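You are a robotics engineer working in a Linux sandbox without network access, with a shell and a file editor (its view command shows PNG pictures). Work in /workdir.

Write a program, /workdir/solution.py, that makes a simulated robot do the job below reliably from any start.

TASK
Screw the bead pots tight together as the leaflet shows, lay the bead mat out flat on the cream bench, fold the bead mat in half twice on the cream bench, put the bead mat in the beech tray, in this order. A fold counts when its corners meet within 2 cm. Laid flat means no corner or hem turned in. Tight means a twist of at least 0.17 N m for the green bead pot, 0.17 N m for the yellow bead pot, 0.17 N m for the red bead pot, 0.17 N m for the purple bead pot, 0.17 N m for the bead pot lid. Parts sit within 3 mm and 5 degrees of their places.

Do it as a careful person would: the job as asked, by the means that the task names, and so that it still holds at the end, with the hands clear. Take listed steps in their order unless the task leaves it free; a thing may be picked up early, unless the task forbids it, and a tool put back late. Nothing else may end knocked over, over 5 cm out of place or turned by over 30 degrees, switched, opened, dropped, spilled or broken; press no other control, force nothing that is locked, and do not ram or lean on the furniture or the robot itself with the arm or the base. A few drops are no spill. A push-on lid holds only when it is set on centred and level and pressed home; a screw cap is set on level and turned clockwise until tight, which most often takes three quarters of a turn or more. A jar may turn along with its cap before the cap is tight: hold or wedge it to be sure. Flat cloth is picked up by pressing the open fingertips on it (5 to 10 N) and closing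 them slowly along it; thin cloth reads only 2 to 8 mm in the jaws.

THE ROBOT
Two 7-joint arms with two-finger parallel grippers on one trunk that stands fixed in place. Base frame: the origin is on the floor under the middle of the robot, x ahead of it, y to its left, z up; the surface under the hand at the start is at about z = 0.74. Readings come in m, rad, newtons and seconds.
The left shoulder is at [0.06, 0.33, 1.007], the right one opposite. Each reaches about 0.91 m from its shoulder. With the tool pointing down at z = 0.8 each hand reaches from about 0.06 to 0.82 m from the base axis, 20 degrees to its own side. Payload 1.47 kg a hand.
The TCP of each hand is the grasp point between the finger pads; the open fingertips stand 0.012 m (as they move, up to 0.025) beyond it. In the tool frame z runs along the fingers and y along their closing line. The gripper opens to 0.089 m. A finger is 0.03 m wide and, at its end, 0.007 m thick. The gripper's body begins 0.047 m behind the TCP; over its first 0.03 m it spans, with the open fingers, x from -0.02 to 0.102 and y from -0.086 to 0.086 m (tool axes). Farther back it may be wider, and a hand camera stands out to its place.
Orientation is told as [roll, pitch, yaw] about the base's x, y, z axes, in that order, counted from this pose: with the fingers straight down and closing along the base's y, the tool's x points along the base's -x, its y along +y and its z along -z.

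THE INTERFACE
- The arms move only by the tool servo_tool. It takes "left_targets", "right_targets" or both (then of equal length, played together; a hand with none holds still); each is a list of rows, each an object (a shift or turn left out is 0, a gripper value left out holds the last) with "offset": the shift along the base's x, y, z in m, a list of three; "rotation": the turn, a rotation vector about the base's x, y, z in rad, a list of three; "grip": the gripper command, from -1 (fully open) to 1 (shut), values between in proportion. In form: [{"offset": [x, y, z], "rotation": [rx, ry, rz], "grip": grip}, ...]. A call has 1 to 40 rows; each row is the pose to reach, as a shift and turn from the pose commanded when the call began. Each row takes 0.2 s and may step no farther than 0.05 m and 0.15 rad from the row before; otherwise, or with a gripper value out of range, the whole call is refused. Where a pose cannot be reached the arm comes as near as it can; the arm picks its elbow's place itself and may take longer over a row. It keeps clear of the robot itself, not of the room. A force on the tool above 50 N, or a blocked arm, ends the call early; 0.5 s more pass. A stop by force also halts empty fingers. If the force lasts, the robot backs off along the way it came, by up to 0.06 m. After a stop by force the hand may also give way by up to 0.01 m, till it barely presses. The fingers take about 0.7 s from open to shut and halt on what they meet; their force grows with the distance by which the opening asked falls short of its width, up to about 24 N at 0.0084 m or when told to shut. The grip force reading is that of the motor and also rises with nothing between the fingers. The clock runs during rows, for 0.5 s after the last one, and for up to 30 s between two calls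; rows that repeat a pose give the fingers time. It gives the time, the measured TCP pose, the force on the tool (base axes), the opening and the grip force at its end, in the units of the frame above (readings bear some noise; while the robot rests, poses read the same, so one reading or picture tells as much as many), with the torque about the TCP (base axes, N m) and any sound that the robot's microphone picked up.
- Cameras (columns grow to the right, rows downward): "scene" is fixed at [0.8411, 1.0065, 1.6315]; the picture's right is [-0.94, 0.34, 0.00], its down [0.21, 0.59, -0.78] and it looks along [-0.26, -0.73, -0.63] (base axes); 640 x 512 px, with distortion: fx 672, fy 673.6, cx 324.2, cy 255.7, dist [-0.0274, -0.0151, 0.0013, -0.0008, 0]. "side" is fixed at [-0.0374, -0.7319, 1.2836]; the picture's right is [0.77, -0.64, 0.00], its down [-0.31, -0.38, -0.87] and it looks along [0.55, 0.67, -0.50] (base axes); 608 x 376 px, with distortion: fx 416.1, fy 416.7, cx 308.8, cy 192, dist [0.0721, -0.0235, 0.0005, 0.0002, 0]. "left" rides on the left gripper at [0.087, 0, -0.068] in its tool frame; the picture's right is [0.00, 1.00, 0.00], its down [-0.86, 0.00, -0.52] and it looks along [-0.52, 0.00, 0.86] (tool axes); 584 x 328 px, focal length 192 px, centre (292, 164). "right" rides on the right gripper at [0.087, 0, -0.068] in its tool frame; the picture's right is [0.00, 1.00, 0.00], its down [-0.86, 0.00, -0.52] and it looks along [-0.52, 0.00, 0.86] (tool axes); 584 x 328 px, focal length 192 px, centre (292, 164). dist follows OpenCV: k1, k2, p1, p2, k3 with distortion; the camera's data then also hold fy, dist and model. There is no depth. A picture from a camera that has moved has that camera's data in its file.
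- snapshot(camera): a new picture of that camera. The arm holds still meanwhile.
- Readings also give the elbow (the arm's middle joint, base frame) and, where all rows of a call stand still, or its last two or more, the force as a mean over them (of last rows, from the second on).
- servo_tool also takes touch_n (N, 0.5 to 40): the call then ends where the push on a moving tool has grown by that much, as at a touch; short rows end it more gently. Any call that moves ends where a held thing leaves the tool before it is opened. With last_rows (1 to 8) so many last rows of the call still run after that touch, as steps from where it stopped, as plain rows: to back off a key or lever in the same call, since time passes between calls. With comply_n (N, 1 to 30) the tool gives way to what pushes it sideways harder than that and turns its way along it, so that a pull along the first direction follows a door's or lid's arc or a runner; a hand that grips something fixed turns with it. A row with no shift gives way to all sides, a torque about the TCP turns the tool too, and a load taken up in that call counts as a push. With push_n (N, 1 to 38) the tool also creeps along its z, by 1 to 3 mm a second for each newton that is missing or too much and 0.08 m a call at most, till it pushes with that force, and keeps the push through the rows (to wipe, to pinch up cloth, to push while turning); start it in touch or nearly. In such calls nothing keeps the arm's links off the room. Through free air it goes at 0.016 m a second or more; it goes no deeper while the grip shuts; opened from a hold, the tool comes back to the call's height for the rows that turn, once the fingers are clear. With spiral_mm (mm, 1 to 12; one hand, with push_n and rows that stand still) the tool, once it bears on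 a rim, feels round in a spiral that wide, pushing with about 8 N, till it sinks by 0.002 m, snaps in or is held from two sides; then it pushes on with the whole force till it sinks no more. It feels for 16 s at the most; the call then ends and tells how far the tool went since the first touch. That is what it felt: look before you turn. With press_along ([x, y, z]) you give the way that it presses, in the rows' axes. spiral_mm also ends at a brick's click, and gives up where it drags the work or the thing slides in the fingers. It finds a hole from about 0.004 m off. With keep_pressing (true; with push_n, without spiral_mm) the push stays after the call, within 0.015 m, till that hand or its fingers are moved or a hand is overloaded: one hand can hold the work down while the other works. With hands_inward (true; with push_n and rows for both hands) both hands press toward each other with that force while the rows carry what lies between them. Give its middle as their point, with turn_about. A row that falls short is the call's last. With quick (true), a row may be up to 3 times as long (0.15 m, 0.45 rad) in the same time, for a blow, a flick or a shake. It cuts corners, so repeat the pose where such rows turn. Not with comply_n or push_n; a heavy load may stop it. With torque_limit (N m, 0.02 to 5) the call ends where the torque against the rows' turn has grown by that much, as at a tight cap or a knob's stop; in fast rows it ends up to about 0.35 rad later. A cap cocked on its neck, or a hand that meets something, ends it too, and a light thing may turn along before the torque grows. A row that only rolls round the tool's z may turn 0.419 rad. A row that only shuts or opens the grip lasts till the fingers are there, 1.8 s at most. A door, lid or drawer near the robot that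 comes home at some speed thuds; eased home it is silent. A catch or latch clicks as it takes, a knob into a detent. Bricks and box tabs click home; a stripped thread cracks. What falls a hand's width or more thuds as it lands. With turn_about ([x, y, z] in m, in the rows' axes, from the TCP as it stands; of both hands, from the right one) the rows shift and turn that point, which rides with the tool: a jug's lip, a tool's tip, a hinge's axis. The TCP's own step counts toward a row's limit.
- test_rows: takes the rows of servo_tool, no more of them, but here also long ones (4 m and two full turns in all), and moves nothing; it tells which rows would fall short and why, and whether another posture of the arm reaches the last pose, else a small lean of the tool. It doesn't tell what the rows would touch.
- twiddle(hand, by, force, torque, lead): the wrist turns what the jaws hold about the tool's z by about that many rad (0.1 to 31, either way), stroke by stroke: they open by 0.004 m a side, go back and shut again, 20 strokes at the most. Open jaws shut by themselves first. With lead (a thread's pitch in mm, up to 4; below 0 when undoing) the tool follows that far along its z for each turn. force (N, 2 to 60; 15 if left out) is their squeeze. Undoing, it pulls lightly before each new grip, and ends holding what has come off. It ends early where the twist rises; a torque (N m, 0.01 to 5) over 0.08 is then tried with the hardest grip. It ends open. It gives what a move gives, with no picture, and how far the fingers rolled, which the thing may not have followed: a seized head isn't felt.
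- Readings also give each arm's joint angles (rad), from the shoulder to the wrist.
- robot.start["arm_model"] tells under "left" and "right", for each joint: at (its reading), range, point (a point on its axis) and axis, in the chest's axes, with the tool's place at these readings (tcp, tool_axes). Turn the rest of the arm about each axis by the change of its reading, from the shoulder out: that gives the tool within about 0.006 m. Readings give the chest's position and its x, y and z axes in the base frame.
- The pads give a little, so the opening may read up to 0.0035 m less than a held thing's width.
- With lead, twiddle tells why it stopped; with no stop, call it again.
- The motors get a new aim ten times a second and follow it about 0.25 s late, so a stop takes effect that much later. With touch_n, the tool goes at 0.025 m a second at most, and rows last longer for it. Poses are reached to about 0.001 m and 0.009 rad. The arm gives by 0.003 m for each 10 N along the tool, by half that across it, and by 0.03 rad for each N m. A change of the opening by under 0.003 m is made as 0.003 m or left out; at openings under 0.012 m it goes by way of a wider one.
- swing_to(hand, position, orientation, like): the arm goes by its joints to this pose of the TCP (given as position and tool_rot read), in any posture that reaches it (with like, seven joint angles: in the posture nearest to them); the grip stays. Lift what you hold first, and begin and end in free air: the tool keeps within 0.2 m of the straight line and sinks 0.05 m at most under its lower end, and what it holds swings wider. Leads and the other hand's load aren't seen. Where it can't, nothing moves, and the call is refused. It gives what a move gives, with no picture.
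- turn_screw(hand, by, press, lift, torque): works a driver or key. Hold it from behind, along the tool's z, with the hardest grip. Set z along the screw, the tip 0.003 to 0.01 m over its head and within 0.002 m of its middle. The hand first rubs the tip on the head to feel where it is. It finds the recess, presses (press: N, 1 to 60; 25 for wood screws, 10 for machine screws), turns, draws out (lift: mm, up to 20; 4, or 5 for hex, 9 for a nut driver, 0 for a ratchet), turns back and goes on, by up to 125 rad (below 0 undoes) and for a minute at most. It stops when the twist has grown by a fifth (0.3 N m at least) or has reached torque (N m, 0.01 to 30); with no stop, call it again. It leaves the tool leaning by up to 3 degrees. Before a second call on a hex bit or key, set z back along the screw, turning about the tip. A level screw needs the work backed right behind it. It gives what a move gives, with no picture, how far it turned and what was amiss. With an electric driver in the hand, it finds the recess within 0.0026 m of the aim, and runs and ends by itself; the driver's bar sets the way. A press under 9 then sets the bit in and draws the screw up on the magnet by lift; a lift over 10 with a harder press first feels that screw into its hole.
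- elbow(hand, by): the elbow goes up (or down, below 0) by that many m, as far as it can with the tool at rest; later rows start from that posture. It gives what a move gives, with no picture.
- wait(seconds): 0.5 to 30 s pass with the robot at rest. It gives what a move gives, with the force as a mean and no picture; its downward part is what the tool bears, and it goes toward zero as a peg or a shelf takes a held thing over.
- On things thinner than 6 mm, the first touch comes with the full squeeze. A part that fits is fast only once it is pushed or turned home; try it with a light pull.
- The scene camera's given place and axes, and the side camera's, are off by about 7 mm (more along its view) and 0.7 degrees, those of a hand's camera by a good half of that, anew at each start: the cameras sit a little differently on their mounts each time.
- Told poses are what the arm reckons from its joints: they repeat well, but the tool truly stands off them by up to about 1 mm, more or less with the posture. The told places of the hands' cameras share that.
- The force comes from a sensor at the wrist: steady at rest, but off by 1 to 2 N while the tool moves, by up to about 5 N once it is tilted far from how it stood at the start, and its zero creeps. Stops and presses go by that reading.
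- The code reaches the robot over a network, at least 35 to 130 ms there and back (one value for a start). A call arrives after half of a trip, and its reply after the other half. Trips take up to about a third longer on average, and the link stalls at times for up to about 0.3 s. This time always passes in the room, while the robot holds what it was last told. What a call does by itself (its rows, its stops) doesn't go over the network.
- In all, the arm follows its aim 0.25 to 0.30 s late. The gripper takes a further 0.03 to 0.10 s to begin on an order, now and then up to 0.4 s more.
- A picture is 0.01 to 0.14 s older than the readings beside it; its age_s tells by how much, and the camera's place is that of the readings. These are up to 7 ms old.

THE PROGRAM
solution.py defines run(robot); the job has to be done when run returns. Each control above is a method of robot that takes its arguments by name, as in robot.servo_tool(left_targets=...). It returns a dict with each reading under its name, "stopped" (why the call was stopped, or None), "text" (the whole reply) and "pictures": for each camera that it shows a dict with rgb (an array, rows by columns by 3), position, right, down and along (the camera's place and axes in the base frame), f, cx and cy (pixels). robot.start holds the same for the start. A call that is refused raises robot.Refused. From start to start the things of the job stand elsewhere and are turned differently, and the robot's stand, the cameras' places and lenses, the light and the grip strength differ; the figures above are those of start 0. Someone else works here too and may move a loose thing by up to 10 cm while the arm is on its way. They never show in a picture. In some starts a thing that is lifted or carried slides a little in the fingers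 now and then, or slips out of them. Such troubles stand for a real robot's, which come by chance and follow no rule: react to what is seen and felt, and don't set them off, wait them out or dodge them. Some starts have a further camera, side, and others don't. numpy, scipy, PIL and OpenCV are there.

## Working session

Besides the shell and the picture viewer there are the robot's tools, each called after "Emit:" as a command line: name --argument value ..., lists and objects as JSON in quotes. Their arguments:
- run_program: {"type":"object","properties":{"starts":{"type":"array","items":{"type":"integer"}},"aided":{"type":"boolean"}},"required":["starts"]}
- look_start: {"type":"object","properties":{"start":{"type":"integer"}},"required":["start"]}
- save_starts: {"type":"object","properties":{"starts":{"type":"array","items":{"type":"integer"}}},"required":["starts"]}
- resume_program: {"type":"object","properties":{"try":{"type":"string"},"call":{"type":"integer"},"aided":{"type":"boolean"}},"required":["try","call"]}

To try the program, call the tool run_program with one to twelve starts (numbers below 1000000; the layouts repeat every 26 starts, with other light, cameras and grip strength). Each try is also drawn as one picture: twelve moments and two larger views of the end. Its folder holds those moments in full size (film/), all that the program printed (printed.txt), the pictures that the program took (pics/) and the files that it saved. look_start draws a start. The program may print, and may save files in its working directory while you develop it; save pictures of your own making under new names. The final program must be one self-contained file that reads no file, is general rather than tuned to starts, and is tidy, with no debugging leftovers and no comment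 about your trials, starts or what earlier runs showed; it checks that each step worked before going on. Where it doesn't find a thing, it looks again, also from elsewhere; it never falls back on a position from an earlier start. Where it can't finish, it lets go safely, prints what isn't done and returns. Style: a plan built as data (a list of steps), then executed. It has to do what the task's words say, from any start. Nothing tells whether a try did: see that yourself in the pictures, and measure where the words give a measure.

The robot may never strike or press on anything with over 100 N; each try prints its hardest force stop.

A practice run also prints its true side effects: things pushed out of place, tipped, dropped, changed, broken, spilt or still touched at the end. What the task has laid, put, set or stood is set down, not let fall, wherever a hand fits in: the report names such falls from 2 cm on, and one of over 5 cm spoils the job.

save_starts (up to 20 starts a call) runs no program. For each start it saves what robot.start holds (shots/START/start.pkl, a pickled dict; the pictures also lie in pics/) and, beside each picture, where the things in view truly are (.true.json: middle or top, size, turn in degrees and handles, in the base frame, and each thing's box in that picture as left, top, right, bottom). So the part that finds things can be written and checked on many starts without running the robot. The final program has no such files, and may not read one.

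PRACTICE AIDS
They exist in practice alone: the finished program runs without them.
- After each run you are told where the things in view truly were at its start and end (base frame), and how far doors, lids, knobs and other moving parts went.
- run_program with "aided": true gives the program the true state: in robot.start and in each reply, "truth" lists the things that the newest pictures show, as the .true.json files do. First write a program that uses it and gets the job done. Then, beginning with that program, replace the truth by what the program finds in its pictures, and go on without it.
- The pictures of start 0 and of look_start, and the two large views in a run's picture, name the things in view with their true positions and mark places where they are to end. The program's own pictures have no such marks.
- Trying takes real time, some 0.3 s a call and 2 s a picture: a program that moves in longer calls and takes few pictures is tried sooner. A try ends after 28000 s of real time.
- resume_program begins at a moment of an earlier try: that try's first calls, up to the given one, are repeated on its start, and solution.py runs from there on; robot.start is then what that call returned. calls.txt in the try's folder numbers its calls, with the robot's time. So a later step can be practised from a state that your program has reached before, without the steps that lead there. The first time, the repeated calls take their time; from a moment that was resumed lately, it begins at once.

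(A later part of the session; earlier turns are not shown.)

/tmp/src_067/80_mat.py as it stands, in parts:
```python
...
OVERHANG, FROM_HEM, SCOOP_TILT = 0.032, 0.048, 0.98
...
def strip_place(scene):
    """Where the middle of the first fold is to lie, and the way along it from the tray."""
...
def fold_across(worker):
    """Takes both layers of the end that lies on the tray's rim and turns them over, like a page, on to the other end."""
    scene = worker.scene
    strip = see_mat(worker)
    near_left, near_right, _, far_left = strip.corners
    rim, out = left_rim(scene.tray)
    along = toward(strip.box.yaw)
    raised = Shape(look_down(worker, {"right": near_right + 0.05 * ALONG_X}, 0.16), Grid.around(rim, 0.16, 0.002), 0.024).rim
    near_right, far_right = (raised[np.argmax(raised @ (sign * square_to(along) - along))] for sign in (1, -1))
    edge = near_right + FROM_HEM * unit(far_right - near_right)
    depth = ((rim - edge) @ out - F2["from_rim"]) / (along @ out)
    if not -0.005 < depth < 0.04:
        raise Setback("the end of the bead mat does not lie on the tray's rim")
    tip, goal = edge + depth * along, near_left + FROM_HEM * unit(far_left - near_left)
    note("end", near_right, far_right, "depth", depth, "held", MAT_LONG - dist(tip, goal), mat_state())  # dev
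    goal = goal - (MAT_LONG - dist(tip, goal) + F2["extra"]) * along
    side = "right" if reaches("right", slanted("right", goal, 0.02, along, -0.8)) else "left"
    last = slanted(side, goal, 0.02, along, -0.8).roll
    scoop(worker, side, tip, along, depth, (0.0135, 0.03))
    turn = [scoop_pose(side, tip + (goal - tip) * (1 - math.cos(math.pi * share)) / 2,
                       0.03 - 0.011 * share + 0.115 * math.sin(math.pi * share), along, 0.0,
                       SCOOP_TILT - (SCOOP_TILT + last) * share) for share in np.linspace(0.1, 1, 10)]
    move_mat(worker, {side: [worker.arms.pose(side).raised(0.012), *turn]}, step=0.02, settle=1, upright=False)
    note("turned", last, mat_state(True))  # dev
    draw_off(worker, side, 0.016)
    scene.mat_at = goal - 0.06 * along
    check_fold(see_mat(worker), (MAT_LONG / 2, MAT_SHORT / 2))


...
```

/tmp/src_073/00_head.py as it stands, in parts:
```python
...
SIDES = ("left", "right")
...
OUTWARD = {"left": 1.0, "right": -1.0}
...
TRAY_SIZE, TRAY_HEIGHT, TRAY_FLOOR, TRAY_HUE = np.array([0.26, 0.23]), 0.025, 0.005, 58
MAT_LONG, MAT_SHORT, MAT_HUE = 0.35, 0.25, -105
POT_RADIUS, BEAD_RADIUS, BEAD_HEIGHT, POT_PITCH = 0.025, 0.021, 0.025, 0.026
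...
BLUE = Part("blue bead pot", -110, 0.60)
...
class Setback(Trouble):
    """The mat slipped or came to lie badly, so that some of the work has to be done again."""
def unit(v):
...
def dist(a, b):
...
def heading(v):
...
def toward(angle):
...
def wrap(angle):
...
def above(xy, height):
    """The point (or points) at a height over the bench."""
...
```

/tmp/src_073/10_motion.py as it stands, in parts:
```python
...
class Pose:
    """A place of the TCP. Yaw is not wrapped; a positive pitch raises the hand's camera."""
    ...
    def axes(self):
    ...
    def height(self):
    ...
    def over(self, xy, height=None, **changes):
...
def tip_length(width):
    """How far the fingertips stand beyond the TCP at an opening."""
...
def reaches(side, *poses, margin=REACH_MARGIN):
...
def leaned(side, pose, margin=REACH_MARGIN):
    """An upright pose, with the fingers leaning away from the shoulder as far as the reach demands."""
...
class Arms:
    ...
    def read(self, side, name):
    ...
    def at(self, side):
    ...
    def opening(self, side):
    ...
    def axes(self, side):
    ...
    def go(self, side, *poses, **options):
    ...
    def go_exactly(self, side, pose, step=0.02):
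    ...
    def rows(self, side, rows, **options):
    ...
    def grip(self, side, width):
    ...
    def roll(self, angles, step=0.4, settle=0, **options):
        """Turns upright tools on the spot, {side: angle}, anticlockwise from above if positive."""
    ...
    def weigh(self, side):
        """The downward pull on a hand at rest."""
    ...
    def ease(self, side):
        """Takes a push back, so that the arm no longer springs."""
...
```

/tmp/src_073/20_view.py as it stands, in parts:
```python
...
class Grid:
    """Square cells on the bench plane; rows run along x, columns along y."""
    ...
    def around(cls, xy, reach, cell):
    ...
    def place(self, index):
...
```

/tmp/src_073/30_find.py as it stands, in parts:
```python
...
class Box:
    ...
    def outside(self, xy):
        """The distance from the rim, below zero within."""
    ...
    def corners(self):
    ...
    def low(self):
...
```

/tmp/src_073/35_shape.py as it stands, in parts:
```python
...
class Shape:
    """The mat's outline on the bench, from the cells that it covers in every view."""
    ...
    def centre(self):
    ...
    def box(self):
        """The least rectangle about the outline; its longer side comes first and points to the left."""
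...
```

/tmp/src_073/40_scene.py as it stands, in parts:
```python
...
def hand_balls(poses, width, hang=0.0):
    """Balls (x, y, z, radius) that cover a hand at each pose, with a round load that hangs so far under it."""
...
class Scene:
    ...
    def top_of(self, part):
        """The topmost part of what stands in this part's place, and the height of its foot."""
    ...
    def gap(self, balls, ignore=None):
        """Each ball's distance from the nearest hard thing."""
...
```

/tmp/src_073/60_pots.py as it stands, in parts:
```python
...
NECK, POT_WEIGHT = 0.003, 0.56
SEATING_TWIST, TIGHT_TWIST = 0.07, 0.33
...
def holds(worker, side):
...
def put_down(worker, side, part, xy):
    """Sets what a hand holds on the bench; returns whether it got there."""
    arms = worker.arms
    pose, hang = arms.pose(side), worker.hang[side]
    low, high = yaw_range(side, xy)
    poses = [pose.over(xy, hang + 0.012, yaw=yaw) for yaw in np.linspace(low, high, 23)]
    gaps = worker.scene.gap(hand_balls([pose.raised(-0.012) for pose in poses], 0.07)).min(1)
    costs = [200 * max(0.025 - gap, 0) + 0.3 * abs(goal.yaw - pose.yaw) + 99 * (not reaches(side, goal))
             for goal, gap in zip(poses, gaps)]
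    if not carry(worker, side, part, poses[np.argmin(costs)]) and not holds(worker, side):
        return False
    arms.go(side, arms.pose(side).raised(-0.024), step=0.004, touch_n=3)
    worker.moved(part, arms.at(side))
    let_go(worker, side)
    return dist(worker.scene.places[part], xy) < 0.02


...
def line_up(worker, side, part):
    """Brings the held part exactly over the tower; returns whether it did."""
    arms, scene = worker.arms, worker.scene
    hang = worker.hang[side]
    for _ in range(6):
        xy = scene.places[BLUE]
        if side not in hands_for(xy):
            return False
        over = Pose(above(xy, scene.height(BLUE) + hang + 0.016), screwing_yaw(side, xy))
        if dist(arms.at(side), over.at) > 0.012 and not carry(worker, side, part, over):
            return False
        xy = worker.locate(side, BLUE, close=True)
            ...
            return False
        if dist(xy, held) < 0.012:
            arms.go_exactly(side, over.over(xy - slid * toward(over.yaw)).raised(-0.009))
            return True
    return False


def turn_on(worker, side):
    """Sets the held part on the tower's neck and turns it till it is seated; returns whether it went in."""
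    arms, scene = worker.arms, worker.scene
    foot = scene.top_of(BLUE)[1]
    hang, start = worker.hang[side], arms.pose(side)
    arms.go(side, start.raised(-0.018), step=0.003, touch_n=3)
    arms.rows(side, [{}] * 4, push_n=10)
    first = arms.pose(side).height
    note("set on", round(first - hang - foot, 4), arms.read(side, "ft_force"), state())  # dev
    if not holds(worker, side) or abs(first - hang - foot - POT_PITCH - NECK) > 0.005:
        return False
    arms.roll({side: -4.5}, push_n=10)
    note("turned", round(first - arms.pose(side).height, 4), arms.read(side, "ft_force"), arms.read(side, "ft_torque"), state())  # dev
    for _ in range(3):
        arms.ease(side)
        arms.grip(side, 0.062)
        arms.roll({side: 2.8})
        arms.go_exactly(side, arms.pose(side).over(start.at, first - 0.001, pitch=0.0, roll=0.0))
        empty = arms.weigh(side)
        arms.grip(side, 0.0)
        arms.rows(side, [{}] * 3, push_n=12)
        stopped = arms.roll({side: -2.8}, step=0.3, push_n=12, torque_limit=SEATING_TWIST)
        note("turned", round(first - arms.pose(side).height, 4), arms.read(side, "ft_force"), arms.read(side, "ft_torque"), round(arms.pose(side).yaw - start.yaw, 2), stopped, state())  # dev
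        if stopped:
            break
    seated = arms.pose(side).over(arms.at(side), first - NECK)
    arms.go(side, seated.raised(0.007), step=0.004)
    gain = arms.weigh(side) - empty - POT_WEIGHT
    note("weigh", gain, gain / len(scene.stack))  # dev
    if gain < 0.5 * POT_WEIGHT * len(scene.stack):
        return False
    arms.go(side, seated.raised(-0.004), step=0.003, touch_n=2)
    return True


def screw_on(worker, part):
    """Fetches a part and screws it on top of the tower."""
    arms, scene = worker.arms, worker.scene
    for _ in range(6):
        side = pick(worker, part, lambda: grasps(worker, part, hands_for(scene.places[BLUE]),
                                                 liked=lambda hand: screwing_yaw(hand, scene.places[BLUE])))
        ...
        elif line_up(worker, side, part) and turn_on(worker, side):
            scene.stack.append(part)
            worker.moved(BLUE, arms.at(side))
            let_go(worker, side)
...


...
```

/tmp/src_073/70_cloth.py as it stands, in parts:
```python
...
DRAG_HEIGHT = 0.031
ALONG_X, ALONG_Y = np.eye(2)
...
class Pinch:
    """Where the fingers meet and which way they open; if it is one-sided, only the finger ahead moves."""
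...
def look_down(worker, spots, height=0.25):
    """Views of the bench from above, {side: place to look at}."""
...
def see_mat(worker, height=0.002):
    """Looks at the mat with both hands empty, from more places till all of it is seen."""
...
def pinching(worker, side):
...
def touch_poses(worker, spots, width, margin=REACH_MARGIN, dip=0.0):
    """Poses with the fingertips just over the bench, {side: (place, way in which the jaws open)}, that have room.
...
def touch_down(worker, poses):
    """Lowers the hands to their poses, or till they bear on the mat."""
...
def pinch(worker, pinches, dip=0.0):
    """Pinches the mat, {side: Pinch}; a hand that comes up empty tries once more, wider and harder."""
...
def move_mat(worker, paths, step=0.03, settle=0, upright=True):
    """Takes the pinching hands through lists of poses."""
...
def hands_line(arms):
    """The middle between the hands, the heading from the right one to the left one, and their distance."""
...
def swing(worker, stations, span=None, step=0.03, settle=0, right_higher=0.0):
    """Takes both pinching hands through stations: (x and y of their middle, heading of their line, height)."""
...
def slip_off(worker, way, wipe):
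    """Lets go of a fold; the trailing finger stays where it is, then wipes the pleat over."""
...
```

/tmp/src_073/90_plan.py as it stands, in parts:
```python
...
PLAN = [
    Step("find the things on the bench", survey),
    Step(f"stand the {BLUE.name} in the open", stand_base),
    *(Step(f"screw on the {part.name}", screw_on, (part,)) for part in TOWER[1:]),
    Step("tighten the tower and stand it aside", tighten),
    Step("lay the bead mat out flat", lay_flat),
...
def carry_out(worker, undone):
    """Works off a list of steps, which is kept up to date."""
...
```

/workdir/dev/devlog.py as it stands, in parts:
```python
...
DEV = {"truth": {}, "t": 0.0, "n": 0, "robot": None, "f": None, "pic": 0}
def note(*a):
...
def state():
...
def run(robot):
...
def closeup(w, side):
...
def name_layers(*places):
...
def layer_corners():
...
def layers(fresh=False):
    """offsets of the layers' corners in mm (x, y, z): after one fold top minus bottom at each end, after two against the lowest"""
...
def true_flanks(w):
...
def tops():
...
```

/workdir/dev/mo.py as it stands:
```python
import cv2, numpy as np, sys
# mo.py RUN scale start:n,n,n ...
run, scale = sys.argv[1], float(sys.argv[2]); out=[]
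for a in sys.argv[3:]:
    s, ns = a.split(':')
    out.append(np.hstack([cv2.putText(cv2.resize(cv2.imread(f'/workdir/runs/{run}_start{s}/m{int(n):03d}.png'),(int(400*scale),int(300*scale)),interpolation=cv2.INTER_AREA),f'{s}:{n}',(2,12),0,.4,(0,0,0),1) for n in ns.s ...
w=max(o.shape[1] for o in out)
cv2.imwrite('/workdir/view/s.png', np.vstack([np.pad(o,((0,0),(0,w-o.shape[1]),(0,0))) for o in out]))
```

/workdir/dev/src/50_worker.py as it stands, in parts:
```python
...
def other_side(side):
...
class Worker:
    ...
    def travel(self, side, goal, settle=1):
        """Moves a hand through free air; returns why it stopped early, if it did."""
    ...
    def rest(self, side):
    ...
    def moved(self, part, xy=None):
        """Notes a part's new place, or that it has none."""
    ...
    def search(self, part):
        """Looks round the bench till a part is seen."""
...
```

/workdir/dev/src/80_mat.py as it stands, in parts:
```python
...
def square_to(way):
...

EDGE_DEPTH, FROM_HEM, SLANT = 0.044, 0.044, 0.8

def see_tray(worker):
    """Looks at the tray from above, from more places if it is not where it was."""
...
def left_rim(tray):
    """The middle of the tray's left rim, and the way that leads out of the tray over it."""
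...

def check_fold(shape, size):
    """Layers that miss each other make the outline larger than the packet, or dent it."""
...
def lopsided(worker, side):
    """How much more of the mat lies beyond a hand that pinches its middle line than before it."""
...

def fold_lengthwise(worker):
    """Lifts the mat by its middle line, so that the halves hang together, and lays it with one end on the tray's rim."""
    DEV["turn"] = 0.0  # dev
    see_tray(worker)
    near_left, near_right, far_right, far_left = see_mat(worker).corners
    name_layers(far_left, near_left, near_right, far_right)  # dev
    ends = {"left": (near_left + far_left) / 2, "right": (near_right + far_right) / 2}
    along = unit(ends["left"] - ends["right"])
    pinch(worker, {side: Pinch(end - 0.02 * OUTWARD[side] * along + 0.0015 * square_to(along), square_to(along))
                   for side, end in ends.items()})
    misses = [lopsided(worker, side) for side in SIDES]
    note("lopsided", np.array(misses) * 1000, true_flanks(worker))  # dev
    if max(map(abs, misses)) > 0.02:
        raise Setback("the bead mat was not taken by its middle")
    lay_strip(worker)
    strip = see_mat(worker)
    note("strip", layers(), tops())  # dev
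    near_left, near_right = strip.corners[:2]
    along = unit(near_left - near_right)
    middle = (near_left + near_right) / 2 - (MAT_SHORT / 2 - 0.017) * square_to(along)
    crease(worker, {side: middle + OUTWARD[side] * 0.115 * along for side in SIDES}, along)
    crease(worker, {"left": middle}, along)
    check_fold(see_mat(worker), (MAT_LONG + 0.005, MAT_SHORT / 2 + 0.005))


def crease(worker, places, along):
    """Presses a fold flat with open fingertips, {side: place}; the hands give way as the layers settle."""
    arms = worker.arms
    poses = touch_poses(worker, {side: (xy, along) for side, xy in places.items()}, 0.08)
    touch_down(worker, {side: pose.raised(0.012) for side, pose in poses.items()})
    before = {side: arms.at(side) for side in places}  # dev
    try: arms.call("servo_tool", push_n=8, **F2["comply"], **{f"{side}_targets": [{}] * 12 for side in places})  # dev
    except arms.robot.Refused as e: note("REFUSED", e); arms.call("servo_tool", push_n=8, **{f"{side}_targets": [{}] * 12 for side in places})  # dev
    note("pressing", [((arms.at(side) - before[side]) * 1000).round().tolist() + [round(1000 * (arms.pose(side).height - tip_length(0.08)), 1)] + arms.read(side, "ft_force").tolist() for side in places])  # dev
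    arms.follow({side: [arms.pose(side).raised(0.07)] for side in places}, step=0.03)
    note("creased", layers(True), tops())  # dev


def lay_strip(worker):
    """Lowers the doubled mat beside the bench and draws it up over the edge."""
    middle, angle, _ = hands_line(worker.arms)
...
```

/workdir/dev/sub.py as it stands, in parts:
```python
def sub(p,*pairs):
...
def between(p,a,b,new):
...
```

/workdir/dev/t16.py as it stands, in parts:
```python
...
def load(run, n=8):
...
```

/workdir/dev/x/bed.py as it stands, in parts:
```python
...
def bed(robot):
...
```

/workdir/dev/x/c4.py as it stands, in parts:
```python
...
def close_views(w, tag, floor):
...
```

```bash
cd /workdir/dev; cat > /tmp/t.py <<'E'
import json,glob,pickle
out={}
for s in range(26):
    T=[x for f in glob.glob(f'/workdir/shots/{s}/**/*.true.json',recursive=True) for x in (lambda T:T if isinstance(T,list) else T.get('things',T))(json.load(open(f)))]
    t=[x for x in T if x['name']=='beech tray' and 'centre' in x]; b=[x for x in T if x['name']=='cream bench' and 'top' in x]
    if t and b:
        out[s]=(b[0]['top'][:2], t[0]['centre'][:2], t[0]['yaw'])
        print(s, round(b[0]['top'][0]-.3,2), round(b[0]['top'][1],2), [round(v,2) for v in t[0]['centre'][:2]], round(t[0]['yaw']+90), end=' | ')
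pickle.dump(out,open('/tmp/layouts.pkl','wb'))
E
python3 /tmp/t.py
```

```text
0 0.34 -0.04 [0.49, -0.33] 4 | 1 0.39 -0.14 [0.56, -0.38] 5 | 4 0.39 -0.04 [0.59, -0.39] 18 | 5 0.39 -0.04 [0.54, -0.4] 8 | 6 0.29 -0.04 [0.52, -0.37] -11 | 8 0.29 -0.04 [0.44, -0.41] 8 | 9 0.24 -0.19 [0.43, -0.57] -9 | 11 0.29 -0.04 [0.48, -0.38] 4 | 14 0.29 -0.04 [0.44, -0.37] 5 | 18 0.24 0.41 [0.48, 0.02] -19 | 19 0.29 -0.04 [0.46, -0.41] -14 | 20 0.29 -0.14 [0.47, -0.5] -12 | 22 0.24 -0.09 [0.42, -0.39] 0 | 23 0.39 -0.04 [0.59, -0.41] 16 | 24 0.29 -0.04 [0.43, -0.36] 3 | 25 0.29 -0.09 [0.45, -0.44] -7 | 
```

```bash
cd /workdir/dev; cat > /tmp/t.py <<'E'
import re,glob,json,numpy as np,math
for d in sorted(glob.glob('/workdir/runs/06[4-7]_start*')):
    try: L=open(d+'/log.txt').read().splitlines()
    except: continue
    tray=None
    for i,l in enumerate(L):
        m=re.search(r'\] tray \[.*?\] \S+ (\[.*?\]) (\S+)',l)
        if m: tray=(np.array(json.loads(m[1]))[:2]*1000, math.radians(float(m[2])))
        if '] end [' in l and tray:
            c=np.array(json.loads(re.search(r'(\[\[.*\]\])',l)[1])); dep=float(re.search(r'depth (\S+)',l)[1])
            yaw=tray[1]; outs=[(np.array([math.cos(yaw+k*math.pi/2),math.sin(yaw+k*math.pi/2)]),(230,260)[k%2]) for k in range(4)]
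            out,size=max(outs,key=lambda o:o[0][1]); o=(c[:,:2]-tray[0])@out-size/2
            k=np.argsort(o); r=k[:2]; lf=k[2:]
            r=r[np.argsort(c[r,2])]
            sc=[x for x in L[i:i+12] if 'scooped' in x]
            print(d[-12:].lstrip('/s'), size, 'bottom', round(-o[r[0]]), c[r[0],2], 'top', round(-o[r[1]]), c[r[1],2], 'by left', (345-o[lf]).round(), 'depth', round(dep*1000), sc[0].split()[4] if sc else None)
E
python3 /tmp/t.py; sed -n '/^def find_tray/,/^def /p' src/30_find.py
```

```text
067_start0 230 bottom 30 9 top 21 31 by left [32. 24.] depth 14 0.0028
067_start0 230 bottom 30 18 top 25 21 by left [30. 28.] depth 19 0.002
067_start10 230 bottom 26 27 top 19 38 by left [28. 27.] depth 11 0.0028
067_start13 230 bottom 21 11 top 31 23 by left [35. 26.] depth 19 0.0027
067_start15 230 bottom 29 9 top 35 28 by left [36. 34.] depth 19 0.0029
067_start18 230 bottom 33 6 top 13 32 by left [51. 45.] depth 18 0.0019
067_start19 230 bottom 35 6 top 32 21 by left [45. 41.] depth 18 0.0032
067_start19 230 bottom 30 6 top 34 23 by left [38. 37.] depth 18 0.0029
067_start2 230 bottom 28 18 top 35 25 by left [37. 29.] depth 21 0.0132
067_start21 230 bottom 26 8 top 31 24 by left [30. 27.] depth 20 0.0137
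067_start7 230 bottom 30 18 top 29 21 by left [39. 31.] depth 16 0.0025
067_start9 230 bottom 36 22 top 33 30 by left [34. 28.] depth 17 0.0029
def find_tray(views, bench, last=None):
    """The tray; if its last place is given, exactly, from views that were taken above it."""
    if last is None:
        grid, height, yaws = Grid(bench.low, bench.high, 0.004), TRAY_HEIGHT * 0.7, np.radians(np.arange(-90, 90, 2))
    else:
        grid, height, yaws = Grid.around(last.centre, 0.3, 0.002), TRAY_HEIGHT, last.yaw + np.radians(np.arange(-20, 21))
    share, seen = fused(views, grid, lambda view: view.tint(TRAY_HUE, 0.3), height)
    evidence = (2 * share - 1) * np.minimum(seen, 1) * (bench.outside(grid.points) < -0.01)
    tray, score = fit_box(grid, evidence, TRAY_SIZE, yaws)
    return tray if score > 0.4 else None


def mat_share(view):
```

```bash
cd /workdir/runs; for r in 066 067 068 069 070 071 072 073 074 075; do echo -n "$r: "; for d in $(ls -d ${r}_start* 2>/dev/null| sort -V); do a=$(grep -m1 "STEP lay the" $d/log.txt | sed -E 's/^\[[0-9]+ ([0-9]+)s.*/\1/'); b=$(grep -m1 "STEP fold the bead mat once" $d/log.txt | sed -E 's/^\[[0-9]+ ([0-9]+)s.*/\1/'); echo -n "${d##*start}:$a-$b "; done; echo; done; nproc
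```

```text
066: 4:- 
067: 0:416-597 2:398-710 3:334- 7:370-617 9:365-712 10:263-1008 12:361-724 13:407-1056 15:416-1004 18:371-951 19:357-728 21:47-384 
068: 4:- 
069: 4:- 
070: 4:- 
071: 4:- 
072: 4:- 
073: 1:486- 4:404-558 5:654- 6:351-678 8:360-758 11:342-729 14:452-1028 16:205-623 17:358-584 18:372- 20:363-1046 21:499-1137 
074: 4:- 
075: 0:116-634 2:119-293 3:102-285 4:107-674 6:110-311 7:115-606 9:118- 12:100-537 13:140-399 17:98-374 22:101-376 23:105-413 
2
```

```bash
cd /workdir/dev; grep -l "POTS FAILED\|lost\|search" /workdir/runs/073_start*/log.txt; for s in 1 5 14 16 21; do echo "== $s"; grep -hE "set on|turned -?0\.0|weigh|lost|POTS|line up| ! " /workdir/runs/073_start$s/log.txt | awk -F'[][ s]' '$3<660' | grep -v "the held thing left" | cut -c1-190 | tail -n +1 > /tmp/p$s.txt; wc -l < /tmp/p$s.txt; done; grep -h "set on" /workdir/runs/073_start*/log.txt | awk '{print $5}' | sort -n | tr '\n' ' '
```

```text
/workdir/runs/073_start1/log.txt
/workdir/runs/073_start14/log.txt
/workdir/runs/073_start16/log.txt
/workdir/runs/073_start21/log.txt
/workdir/runs/073_start5/log.txt
== 1
27
== 5
38
== 14
28
== 16
10
== 21
27
0.0267 0.0289 0.0289 0.0289 0.0289 0.029 0.029 0.0291 0.0291 0.0292 0.0292 0.0292 0.0292 0.0292 0.0292 0.0292 0.0293 0.0293 0.0293 0.0293 0.0294 0.0294 0.0294 0.0295 0.0295 0.0295 0.0295 0.0295 0.0296 0.0296 0.0296 0.0297 0.0297 0.0297 0.0298 0.0298 0.0298 0.0298 0.0299 0.0299 0.0299 0.03 0.03 0.03 0.0301 0.0301 0.0302 0.0302 0.0304 0.0305 0.0305 0.0306 0.0309 0.0317 
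```

```bash
cd /workdir/dev; for s in 1 5; do echo "== $s"; tail -n 13 /tmp/p$s.txt | sed -E 's/ +/ /g' | cut -c1-175; done; echo; tail -5 /tmp/p14.txt | sed -E 's/ +/ /g'| cut -c1-175; echo == 21;  tail -9 /tmp/p21.txt | sed -E 's/ +/ /g'| cut -c1-175
```

```text
== 1
[144 198s] turned 0.001 [-0.2 0.2 1.5] [-0.06 0.01 -0.02] -3.45 stopped in row 8 (right hand): the torque grew by the amount asked; the commanded pose is now the measured one 
[146 200s] weigh 1.54 0.5133
[160 222s] line up [0.626 0.0054] ('err', [-1.0, -1.6]) held [ 0.4375 -1.5625] ('err', [-1.4, -1.9]) 0.3499
[166 228s] set on 0.0299 [-3. -1.1 9.2] B[628,7,16]/0 26:288 26:4 26:17 29:322 top[0, 0]/0
[169 231s] turned 0.0021 [ 1.2 -1.8 8.6] [-0.02 0.01 0.04] B[630,5,16]/0 26:287 26:4 26:18 27:207 top[-1, 1]/1
[181 246s] turned 0.0012 [-0.7 -0.1 1.2] [-0.06 0.04 -0.02] -3.67 stopped in row 8 (right hand): the torque grew by the amount asked; the commanded pose is now the measured on
[183 249s] weigh 2.54 0.635
[198 275s] line up [0.6351 0.0048] ('err', [1.1, -1.2]) held [ 1.1875 -1.0625] ('err', [0.9, 0.8]) 0.3579
[203 279s] set on 0.0317 [-0.6 -0.3 8.8] B[634,6,15]/0 27:288 26:4 26:19 27:299 21:258 top[2, -2]/2
[206 283s] turned 0.0013 [ 3.6 -0.8 9.4] [-0.23 -0.06 0.07] B[624,-21,15]/0 27:287 26:5 26:18 27:300 top[0, 1]/0
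[219 298s] turned 0.0087 [ 0.2 -1.5 1.6] [0.09 0.07 0.01] -2.63 stopped in row 5 (left hand): the torque grew by the amount asked; the commanded pose is now the measured one B
[221 301s] weigh -0.56 -0.112
[280 474s] POTS FAILED the bead pot lid could not be taken
== 5
[270 395s] ! servo_tool stopped in row 10 (right hand): the force on the tool passed its limit at 53 N (the readings are from after the stop); the commanded pose is now the me
[279 411s] ! elbow None ['left hand out of reach, approached as far as the arm can: row 1']
[285 425s] ! servo_tool None ['left hand out of reach, approached as far as the arm can: row 12 (row 12: the arm is stretched; short by 0.017 m and 0.035 rad)']
[288 429s] ! elbow None ['left hand out of reach, approached as far as the arm can: row 1']
[289 432s] ! servo_tool None ['right hand out of reach, approached as far as the arm can: row 11 (row 11: joint 7 at its end (1 is at the shoulder); short by 0.005 m and 0.0 r
[300 454s] ! elbow None ['left hand out of reach, approached as far as the arm can: row 1']
[306 468s] ! servo_tool None ['left hand out of reach, approached as far as the arm can: row 12 (row 12: the arm is stretched; short by 0.013 m and 0.017 rad)']
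[311 480s] ! servo_tool None ['right hand out of reach, approached as far as the arm can: row 11 (row 11: joint 3, 7 at its end (1 is at the shoulder); short by 0.012 m and 0.
[334 538s] ! elbow None ['right hand out of reach, approached as far as the arm can: row 1']
[345 562s] ! elbow None ['right hand out of reach, approached as far as the arm can: row 1']
[360 601s] ! elbow None ['left hand out of reach, approached as far as the arm can: row 1']
[376 639s] ! elbow None ['right hand out of reach, approached as far as the arm can: row 1']
[384 654s] POTS FAILED the purple bead pot could not be taken

[226 305s] set on 0.0267 [-1.4 0.6 5.1] B[492,63,16]/0 26:46 26:36 26:315 27:26 19:35 top[1, -3]/6
[229 309s] turned 0.0031 [-1.6 0.2 9.7] [0.11 0.16 0.08] B[492,59,15]/0 27:46 26:36 26:315 27:25 20:77 top[0, 0]/0
[240 323s] turned 0.0029 [-0.2 0.2 0.4] [-0.01 0.02 0. ] -4.49 stopped in row 10 (left hand): the torque grew by the amount asked; the commanded pose is now the measured one B
[242 326s] weigh 2.64 0.528
[430 607s] ! elbow None ['left hand out of reach, approached as far as the arm can: row 1']
== 21
[239 353s] set on 0.0295 [-0.9 2.2 10.8] B[411,-53,15]/0 27:105 26:265 26:358 29:142 top[0, 0]/0
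[242 356s] turned 0.0021 [-2.7 0.7 10.6] [0.24 0.2 0.03] B[411,-53,16]/0 26:104 26:265 26:358 27:40 top[0, 0]/0
[253 369s] turned 0.0014 [0.3 1.1 0.7] [ 0.01 0.13 -0.01] -3.3 stopped in row 7 (left hand): the torque grew by the amount asked; the commanded pose is now the measured one B[
[255 371s] weigh 2.34 0.585
[270 392s] line up [ 0.4105 -0.0576] ('err', [-0.5, -1.6]) held [-0.8125 -0.5625] ('err', [-0.9, 0.9]) 0.3547
[276 397s] set on 0.0299 [-1.3 2.3 9.8] B[411,-58,16]/0 26:104 26:265 26:359 27:119 20:290 top[1, -1]/0
[279 401s] turned 0.0025 [-1.4 0.3 10. ] [0. 0.14 0.03] B[412,-59,15]/0 27:105 26:265 26:358 26:119 18:184 top[1, 0]/0
[289 413s] turned 0.0023 [0.5 0.7 0.3] [ 0.05 0.06 -0.01] -3.52 stopped in row 8 (left hand): the torque grew by the amount asked; the commanded pose is now the measured one B
[291 416s] weigh 2.84 0.568
```

```bash
cd /workdir/dev; cp -r src /tmp/src_075; cat > /tmp/e.py <<'E'
from sub import *
sub('60_pots.py',
("poses = [pose.over(xy, hang + 0.012, yaw=yaw) for yaw in np.linspace(low, high, 23)]\n    gaps = worker.scene.gap(hand_balls([pose.raised(-0.012) for pose in poses], 0.07)).min(1)",
 "poses = [pose.over(xy, hang + 0.025, yaw=yaw) for yaw in np.linspace(low, high, 23)]\n    gaps = worker.scene.gap(hand_balls([pose.raised(-0.025) for pose in poses], 0.07)).min(1)"),
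("arms.go(side, arms.pose(side).raised(-0.024), step=0.004, touch_n=3)\n    worker.moved(part, arms.at(side))",
 "arms.go(side, arms.pose(side).raised(-0.037), step=0.004, touch_n=3)\n    worker.moved(part, arms.at(side))"),
("scene.height(BLUE) + hang + 0.016)", "scene.height(BLUE) + hang + 0.026)"),
("            arms.go_exactly(side, over.over(xy - slid * toward(over.yaw)).raised(-0.009))\n",
 "            arms.go_exactly(side, over.over(xy - slid * toward(over.yaw)))\n"),
)
between('60_pots.py', "def turn_on(", "def screw_on(", '''def turn_on(worker, side):
    """Sets the held part on the tower's neck and gives it a turn; returns whether the tower then hangs by it."""
    arms, scene = worker.arms, worker.scene
    expected = scene.top_of(BLUE)[1] + POT_PITCH + NECK + worker.hang[side]
    alone = arms.weigh(side)
    arms.go(side, arms.pose(side).raised(-0.037), step=0.004, touch_n=3)
    arms.rows(side, [{}] * 4, push_n=10)
    first = arms.pose(side).height
    note("set on", round(first - expected, 4), arms.read(side, "ft_force"), state())  # dev
    if not holds(worker, side) or not -0.005 < first - expected < 0.0021:
        return False
    arms.roll({side: -4.5}, push_n=10)
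    note("turned", round(first - arms.pose(side).height, 4), arms.read(side, "ft_force"), arms.read(side, "ft_torque"), state())  # dev
    turned = arms.pose(side).over(arms.at(side), first)
    arms.go(side, turned.raised(0.005), step=0.004)
    gain = arms.weigh(side) - alone
    note("weigh", gain, gain / len(scene.stack))  # dev
    if not holds(worker, side) or gain < 0.4 * POT_WEIGHT * len(scene.stack):
        return False
    arms.go(side, turned.raised(-0.007), step=0.003, touch_n=2)
    return True


def seat(arms, side):
    """Turns the part that has taken the thread on, stroke by stroke, till it resists."""
    start = arms.pose(side)
    for _ in range(3):
        arms.ease(side)
        arms.grip(side, 0.062)
        arms.roll({side: 2.8})
        arms.go_exactly(side, arms.pose(side).over(start.at, start.height + 0.001, pitch=0.0, roll=0.0))
        arms.grip(side, 0.0)
        arms.rows(side, [{}] * 3, push_n=12)
        stopped = arms.roll({side: -2.8}, step=0.3, push_n=12, torque_limit=SEATING_TWIST)
        note("seated", arms.read(side, "ft_force"), arms.read(side, "ft_torque"), round(arms.pose(side).yaw - start.yaw, 2), bool(stopped), state())  # dev
        if stopped:
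            return


''')
sub('60_pots.py', ("            scene.stack.append(part)\n", "            seat(arms, side)\n            scene.stack.append(part)\n"))

sub('80_mat.py', ("EDGE_DEPTH, FROM_HEM, SLANT = 0.044, 0.044, 0.8", "OVERHANG, FROM_HEM, SCOOP_TILT = 0.025, 0.048, 0.98"))
between('80_mat.py', "def check_fold(", "def check_fold(", '')  if False else None
sub('80_mat.py', ("def check_fold(", '''def strip_place(scene):
    """Where the middle of the first fold is to lie, and the way along it from the tray."""
    rim, out = left_rim(scene.tray)
    along = unit(out + ALONG_Y)
    slide = np.clip(scene.bench.low[0] + 0.17 - (rim + 0.14 * along)[0], -0.05, 0.05)
    middle = rim - slide * square_to(out) + (MAT_LONG / 2 - OVERHANG) * along
    return middle - (MAT_SHORT / 4 - 0.01) * square_to(along), along


def check_fold('''))
between('80_mat.py', "def fold_lengthwise(", None, '''def fold_lengthwise(worker):
    """Lifts the mat by its middle line, so that the halves hang together, and lays it with one end on the tray's rim."""
    DEV["turn"] = 0.0  # dev
    see_tray(worker)
    near_left, near_right, far_right, far_left = see_mat(worker).corners
    name_layers(far_left, near_left, near_right, far_right)  # dev
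    ends = {"left": (near_left + far_left) / 2, "right": (near_right + far_right) / 2}
    along = unit(ends["left"] - ends["right"])
    pinch(worker, {side: Pinch(end - 0.02 * OUTWARD[side] * along + 0.003 * square_to(along), square_to(along))
                   for side, end in ends.items()})
    misses = [lopsided(worker, side) for side in SIDES]
    note("lopsided", np.array(misses) * 1000, true_flanks(worker))  # dev
    if max(map(abs, misses)) > 0.02:
        raise Setback("the bead mat was not taken by its middle")
    lay_strip(worker)
    check_fold(see_mat(worker), (MAT_LONG + 0.005, MAT_SHORT / 2 + 0.005))


def lay_strip(worker):
    """Lowers the doubled mat beside the bench and draws it over the edge to its place."""
    scene = worker.scene
    end, along = strip_place(scene)
    way, angle = -square_to(along), heading(along)
    start = end - way * (end[0] - scene.bench.low[0] + 0.045) / way[0]
    middle, first_angle, _ = hands_line(worker.arms)
    swing(worker, [(*middle, first_angle, 0.18), (*start, math.pi / 2, 0.19), (*start, math.pi / 2, 0.1)], settle=1)
    swing(worker, [(*(start + 0.1 * way), angle, DRAG_HEIGHT + 0.012), (*end, angle, DRAG_HEIGHT)],
          step=0.022, settle=1, right_higher=TRAY_HEIGHT + 0.003)
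    note("drawn", layers(True), on_rim(worker))  # dev
    slip_off(worker, way, 0.02)
    scene.mat_at, worker.trailing = end - 0.05 * way, unit(ALONG_Y - ALONG_X)


def slanting(side, tip, height, way, tilt, width=0.0):
    """A hand with its lower fingertip at a place and its fingers slanting down along a way, or against it if tilt < 0."""
    pose = Pose(np.zeros(3), wrap(heading(way) - math.pi / 2) + OUTWARD[side] * math.pi, width=width, roll=-tilt)
    _, across, along = pose.axes.T
    return replace(pose, at=above(tip, height) - tip_length(width) * along + width / 2 * across * np.sign(across[2]))


def drawn_off(pose):
    """Where a slanting hand stands once it has left the edge that it held."""
    return pose.over(pose.at[:2] - 0.032 * unit(pose.axes[:2, 2]), pose.height + 0.037)


def slanted(side, tip, height, way, tilt):
    """A shut hand that slants as much as its reach allows, up to a tilt."""
    poses = [slanting(side, tip, height, way, less) for less in np.linspace(tilt, math.copysign(0.15, tilt), 14)]
    return next((pose for pose in poses if reaches(side, pose, drawn_off(pose))), poses[-1])


def scoop(worker, side, way, tilt, run, rise):
    """Runs the lower fingertip under an edge of the mat and shuts the jaws while it rises; stations are (place, height)."""
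    arms, width = worker.arms, 0.05
    start, *under = (slanting(side, *station, way, tilt, width) for station in run)
    worker.travel(side, start.raised(0.08), settle=0)
    if (arms.go(side, start.raised(0.02), step=0.02) or arms.go(side, start, step=0.005, touch_n=10)
            or arms.go(side, *under, step=0.008, settle=1)):
        raise Setback("a hand cannot get at the edge of the bead mat")
    closeup(worker, side)  # dev
    arms.go(side, *(slanting(side, (x, y), height, way, tilt, opening) for x, y, height, opening in
                    np.linspace((*run[-1][0], run[-1][1], width), (*rise[0], rise[1], 0.0), 5)[1:]), settle=3)
    worker.pinches[side] = Pinch(rise[0], way)
    note("scooped", side, arms.opening(side), arms.read(side, "ft_force"), layers(True), on_rim(worker))  # dev
    return pinching(worker, side)


def draw_off(worker, side, width):
    """Opens a slanting hand a little and draws it off the mat."""
    arms = worker.arms
    pose = arms.pose(side)
    back = drawn_off(pose)
    arms.go(side, pose.raised(0.003, width=width / 2), pose.raised(0.005, width=width), settle=1)
    arms.go(side, back, back.raised(0.05, roll=pose.roll * 0.6), leaned(side, back.raised(0.1, roll=0.0)), step=0.02)
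    worker.pinches.clear()


def fold_across(worker):
    """Takes both layers of the end that lies on the tray's rim and turns them over, like a page, on to the other end."""
    scene = worker.scene
    strip = see_mat(worker)
    near_left, _, _, far_left = strip.corners
    rim, out = left_rim(scene.tray)
    along = toward(strip.box.yaw)
    raised = Shape(look_down(worker, {"right": strip.corners[1] + 0.05 * ALONG_X}, 0.16), Grid.around(rim, 0.16, 0.002), 0.026).rim
    near_right, far_right = (raised[np.argmax(raised @ (sign * square_to(along) - along))] for sign in (1, -1))
    edge = near_right + FROM_HEM * unit(far_right - near_right)
    overhang = (rim - edge) @ out / (along @ out)
    tip, goal = edge + (overhang - 0.002) * along, near_left + FROM_HEM * unit(far_left - near_left)
    note("end", "overhang", overhang, "held", MAT_LONG - dist(tip, goal), on_rim(worker))  # dev
    if not 0.008 < overhang < 0.05:
        raise Setback("the end of the bead mat does not lie on the tray's rim")
    goal = goal - (MAT_LONG - dist(tip, goal) + F2["extra"]) * along
    side = "right" if reaches("right", slanted("right", goal, 0.02, along, -0.8)) else "left"
    last = slanted(side, goal, 0.02, along, -0.8).roll
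    worker.rest(other_side(side))
    wall = tip - 0.009 * along
    if not scoop(worker, side, along, SCOOP_TILT, ((edge - 0.015 * along, 0.0135), (wall, 0.0135), (wall, 0.033)), (tip, 0.033)):
        raise Setback("the end of the bead mat could not be taken")
    turn = [slanting(side, tip + (goal - tip) * (1 - math.cos(math.pi * share)) / 2,
                     0.033 - 0.014 * share + 0.115 * math.sin(math.pi * share), along,
                     SCOOP_TILT - (SCOOP_TILT + last) * share) for share in np.linspace(0.1, 1, 10)]
    move_mat(worker, {side: [worker.arms.pose(side).raised(0.012), *turn]}, step=0.02, settle=1, upright=False)
    note("turned", last, layers(True))  # dev
    draw_off(worker, side, 0.016)
    note("off", layers(True), tops())  # dev
    worker.rest("right")
    corner = near_left + 0.02 * unit(far_left - near_left)
    iron(worker, "left", corner - 0.095 * along, corner - 0.012 * along)
    scene.mat_at = goal - 0.06 * along
    check_fold(see_mat(worker), (MAT_LONG / 2, MAT_SHORT / 2))


def iron(worker, side, start, end):
    """Brushes along just over the packet with shut fingertips, which lays a curled hem down, and presses that flat."""
    arms = worker.arms
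    pose = touch_poses(worker, {side: (start, unit(end - start))}, 0.0)[side].raised(0.008)
    touch_down(worker, {side: pose})
    arms.go(side, leaned(side, pose.over(end)), step=0.012)
    arms.rows(side, [{}] * 8, push_n=8)
    arms.go(side, arms.pose(side).raised(0.01), arms.pose(side).raised(0.07), step=0.02)
    note("ironed", layers(True))  # dev


@contextlib.contextmanager
def pinned(worker, xy, way):
    """Meanwhile the left hand's fingertips, slanting against a way, hold the mat down, if they get there."""
    arms = worker.arms
    poses = (slanting("left", xy + back * way, 0.003, way, -tilt)
             for back in (0.0, 0.03, 0.06) for tilt in np.arange(0.55, 1.05, 0.05))
    pose = next((pose for pose in poses if reaches("left", pose, pose.raised(0.06))), None)
    if pose and not worker.travel("left", pose.raised(0.06), settle=0):
        arms.go("left", pose.raised(0.02), step=0.015)
        arms.go("left", pose, step=0.005, settle=1, touch_n=4)
    note("pin", pose and pose.roll, arms.read("left", "ft_force"), arms.pose("left").height, layers(True))  # dev
    yield
    arms.go("left", arms.pose("left").raised(0.05), step=0.02)
    worker.rest("left")


def put_in_tray(worker):
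    """Takes the packet by its fold and draws it over the tray's rim, so that its layers trail together."""
    tray, tilt, depth = see_tray(worker), 0.85, 0.018
    packet = see_mat(worker).box
    along, (_, out) = toward(packet.yaw), left_rim(tray)
    nose = packet.place((-packet.size[0] / 2, 0.0))
    tip = nose + depth * along
    worker.rest("right")
    with pinned(worker, nose + 0.085 * along, along):
        taken = scoop(worker, "right", along, tilt, ((nose - 0.012 * along, 0.0065), (tip, 0.0065)), (tip, 0.0125))
    if not taken:
        raise Setback("the folded bead mat could not be taken")
    end = tray.centre - (MAT_LONG / 4 - depth + 0.002) * out + square_to(out) * np.clip(tray.centre[0] - 0.52, 0, 0.03)
    stations = ((tip - 0.04 * along, 0.075, along, tilt), (end + 0.19 * out, 0.075, out, SCOOP_TILT),
                (end + 0.09 * out, 0.075, out, SCOOP_TILT), (end + 0.02 * out, 0.045, out, 0.9), (end, 0.024, out, 0.8))
    DEV["turn"] = heading(out) - packet.yaw  # dev
    move_mat(worker, {"right": [slanted("right", *station) for station in stations]},
             step=0.018, settle=1, upright=False)
    note("laid", worker.arms.read("right", "ft_force"), layers(True))  # dev
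    draw_off(worker, "right", 0.02)
    worker.scene.mat_at = tray.centre
    shape = see_mat(worker, TRAY_FLOOR + 0.004)
    note("in tray", tray.outside(shape.rim).max())  # dev
    check_fold(shape, (MAT_LONG / 2, MAT_SHORT / 2))
    if tray.outside(shape.rim).max() > 0:
        raise Setback("the bead mat hangs over the tray's rim")


F2 = dict(extra=0.004)
''')
E
PYTHONPATH=. python3 /tmp/e.py; cat >> devlog.py <<'E'
def on_rim(w):
    """overhang and height of the right end's bottom and top corner"""
    c = layer_corners()
    if c is None or dist(c[0], c[3]) < .25: return ""
    rim, out = left_rim(w.scene.tray)
    return "rim b%d/%d t%d/%d" % tuple(np.round([1000 * v for k in (3, 2) for v in ((rim - c[k, :2]) @ out, c[k, 2])]))
E
cat > x/b4.py <<'E'
def _fold(w): fold_across(w); close_views(w, "bench", 0.)
def _put(w): put_in_tray(w); close_views(w, "tray", .005)
PLAN[-2] = replace(PLAN[-2], action=_fold); PLAN[-1] = replace(PLAN[-1], action=_put)
def MAIN(robot):
    DEV["cap"] = 780
    w = bed(robot)
    while True:
        carry_out(w, PLAN[-4:])
        if DEV["t"] > 500: break
E
./ex.sh 'calibrated(w,"063_start4"); pinched(w); lay_strip(w); fold_across(w); put_in_tray(w)'; python3 ck.py; python3 ck.py x
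```

```text
undefined set()
undefined set()
unused ['side_shot', 'quick', 'bed', 'drag', 'trial', 'relay'] []
```

Emit:
resume_program --try "063_start4" --call 226 --aided true

```text
start 4: the program ran to its end; ended at 489 s after 26 calls; force stops 0; side effects: none; picture: runs/076_start4/film.png
truly, at the start (base frame, m): blue bead pot middle [0.572, 0.007, 0.756], turned 175.0 degrees; green bead pot middle [0.719, -0.16, 0.756], turned -52.0 degrees; yellow bead pot middle [0.727, -0.063, 0.756], turned -70.0 degrees; red bead pot middle [0.604, 0.11, 0.756], turned 15.0 degrees; purple bead pot middle [0.552, -0.066, 0.756], turned 10.0 degrees; bead pot lid middle [0.767, 0.317, 0.747], turned 141.0 degrees; bead mat middle [0.5, 0.252, 0.756], its own corners [[0.497, 0.38, 0.765], [0.536, 0.26, 0.755], [0.409, 0.133, 0.781], [0.587, 0.322, 0.741]], 34% lying open; cream bench top [0.687, -0.04, 0.74], turned -90.0 degrees; beech tray top [0.586, -0.394, 0.745], turned -72.0 degrees; beech tray middle [0.586, -0.394, 0.752], turned -72.0 degrees
truly, at the end (base frame, m): blue bead pot middle [0.662, -0.624, 0.756], turned 135.0 degrees; green bead pot middle [0.602, -0.624, 0.756], turned -81.0 degrees; yellow bead pot middle [0.535, -0.623, 0.756], turned -124.0 degrees; red bead pot middle [0.633, 0.53, 0.756], turned -2.0 degrees; purple bead pot middle [0.695, 0.531, 0.756], turned -6.0 degrees; bead pot lid middle [0.569, 0.515, 0.747], turned 146.0 degrees; bead mat middle [0.557, -0.12, 0.744], its own corners [[0.485, 0.039, 0.746], [0.541, -0.191, 0.743], [0.512, -0.224, 0.755], [0.457, 0.024, 0.746]], 45% lying open; beech tray top [0.586, -0.394, 0.745], turned -72.0 degrees; beech tray middle [0.586, -0.394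, 0.752], turned -72.0 degrees; bead pot leaflet middle [0.881, -0.04, 0.873], turned -90.0 degrees
<run_path>.Setback: the bead mat slipped from the fingers
```

```bash
cd /workdir/dev; grep -v travel /workdir/runs/076_start4/log.txt | cut -c1-200; rm -f /workdir/view/s.png; python3 mo.py 076 1 4:$(ls /workdir/runs/076_start4/m*.png | sed -E 's/.*m0*([0-9]+).png/\1/' | paste -sd,)
```

```text
[6 454s] drawn L[27,15,0]R[-5,18,16][[457,24,6],[536,-316,30]] rim b25/30 t7/46
[12 465s] mat area 0.528 True open 0.52 top 44 d01,23,03,12,02,13 [334, 341, 32, 21, 351, 324] [[485,39,6],[527,-290,44],[531,-308,34],[457,24,6]]
[15 468s] end overhang 0.0216 held 0.0313 rim b16/34 t-2/44
[21 484s] closeup open 0.49 top 48 d01,23,03,12,02,13 [328, 325, 32, 7, 335, 318] [[485,39,6],[525,-286,32],[528,-292,35],[457,24,6]]
[23 486s] scooped right 0.0012 [0.2 0.  0.1] L[28,15,0]R[-1,6,0][[457,24,6],[529,-290,33]] rim b-2/33 t-8/33
[24 489s]   ! servo_tool stopped in row 11 (right hand): the held thing left the tool; the commanded pose is now the measured one []
[24 489s] n fold_across
    move_mat(worker, {side: [worker.arms.pose(side).raised(0.012), *turn]}, step=0.02, settle=1, upright=False)
    ~~~~~~~~^^^^^^^^^^^^^^^^^^^^^^^^^^^^^^^^^^^^^^^^^^^^^^^^^^^^^^^^^^^^^^^^^^^^^^^^^^^^^^^^^^^^^^^^^^^^^^^^^^^
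  File "solution.py", line 1621, in move_mat
    raise Setback("the bead mat slipped from the fingers")
<run_path>.Setback: the bead mat slipped from the fingers

[26 489s] END B[662,-624,16]/0  top[0, 0]/0 open 0.45 top 24 d01,23,03,12,02,13 [237, 254, 32, 46, 265, 231] [[485,39,6],[541,-191,3],[512,-224,15],[457,24,6]] GAP 265 cpu 6.3939
```

View /workdir/view/s.png

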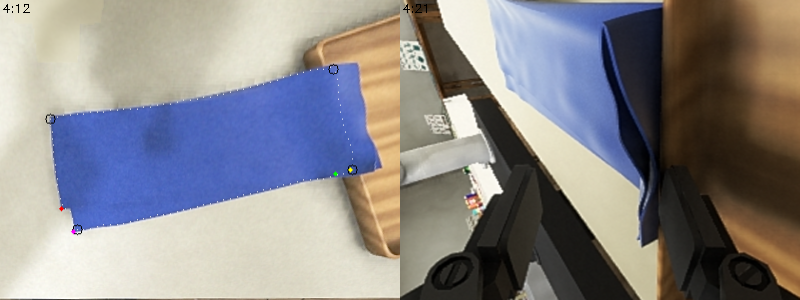

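```bash
cd /workdir/dev; cat > /tmp/e.py <<'E'
from sub import *
sub('80_mat.py', ("OVERHANG, FROM_HEM, SCOOP_TILT = 0.025, 0.048, 0.98", "OVERHANG, FROM_HEM, SCOOP_TILT = 0.028, 0.05, 0.98"),
("edge + (overhang - 0.002) * along", "edge + (overhang - 0.011) * along"),
("    wall = tip - 0.009 * along\n", ""),
("((edge - 0.015 * along, 0.0135), (wall, 0.0135), (wall, 0.033)), (tip, 0.033))", "((edge - 0.015 * along, 0.0122), (tip, 0.0122)), (tip, 0.028))"),
("0.033 - 0.014 * share + 0.115", "0.03 - 0.011 * share + 0.115"),
("F2 = dict(extra=0.004)", "F2 = dict(extra=0.006)"))
E
PYTHONPATH=. python3 /tmp/e.py; python3 build.py x/bed.py x/c4.py x/b4.py; python3 ck.py
```

```text
undefined set()
```

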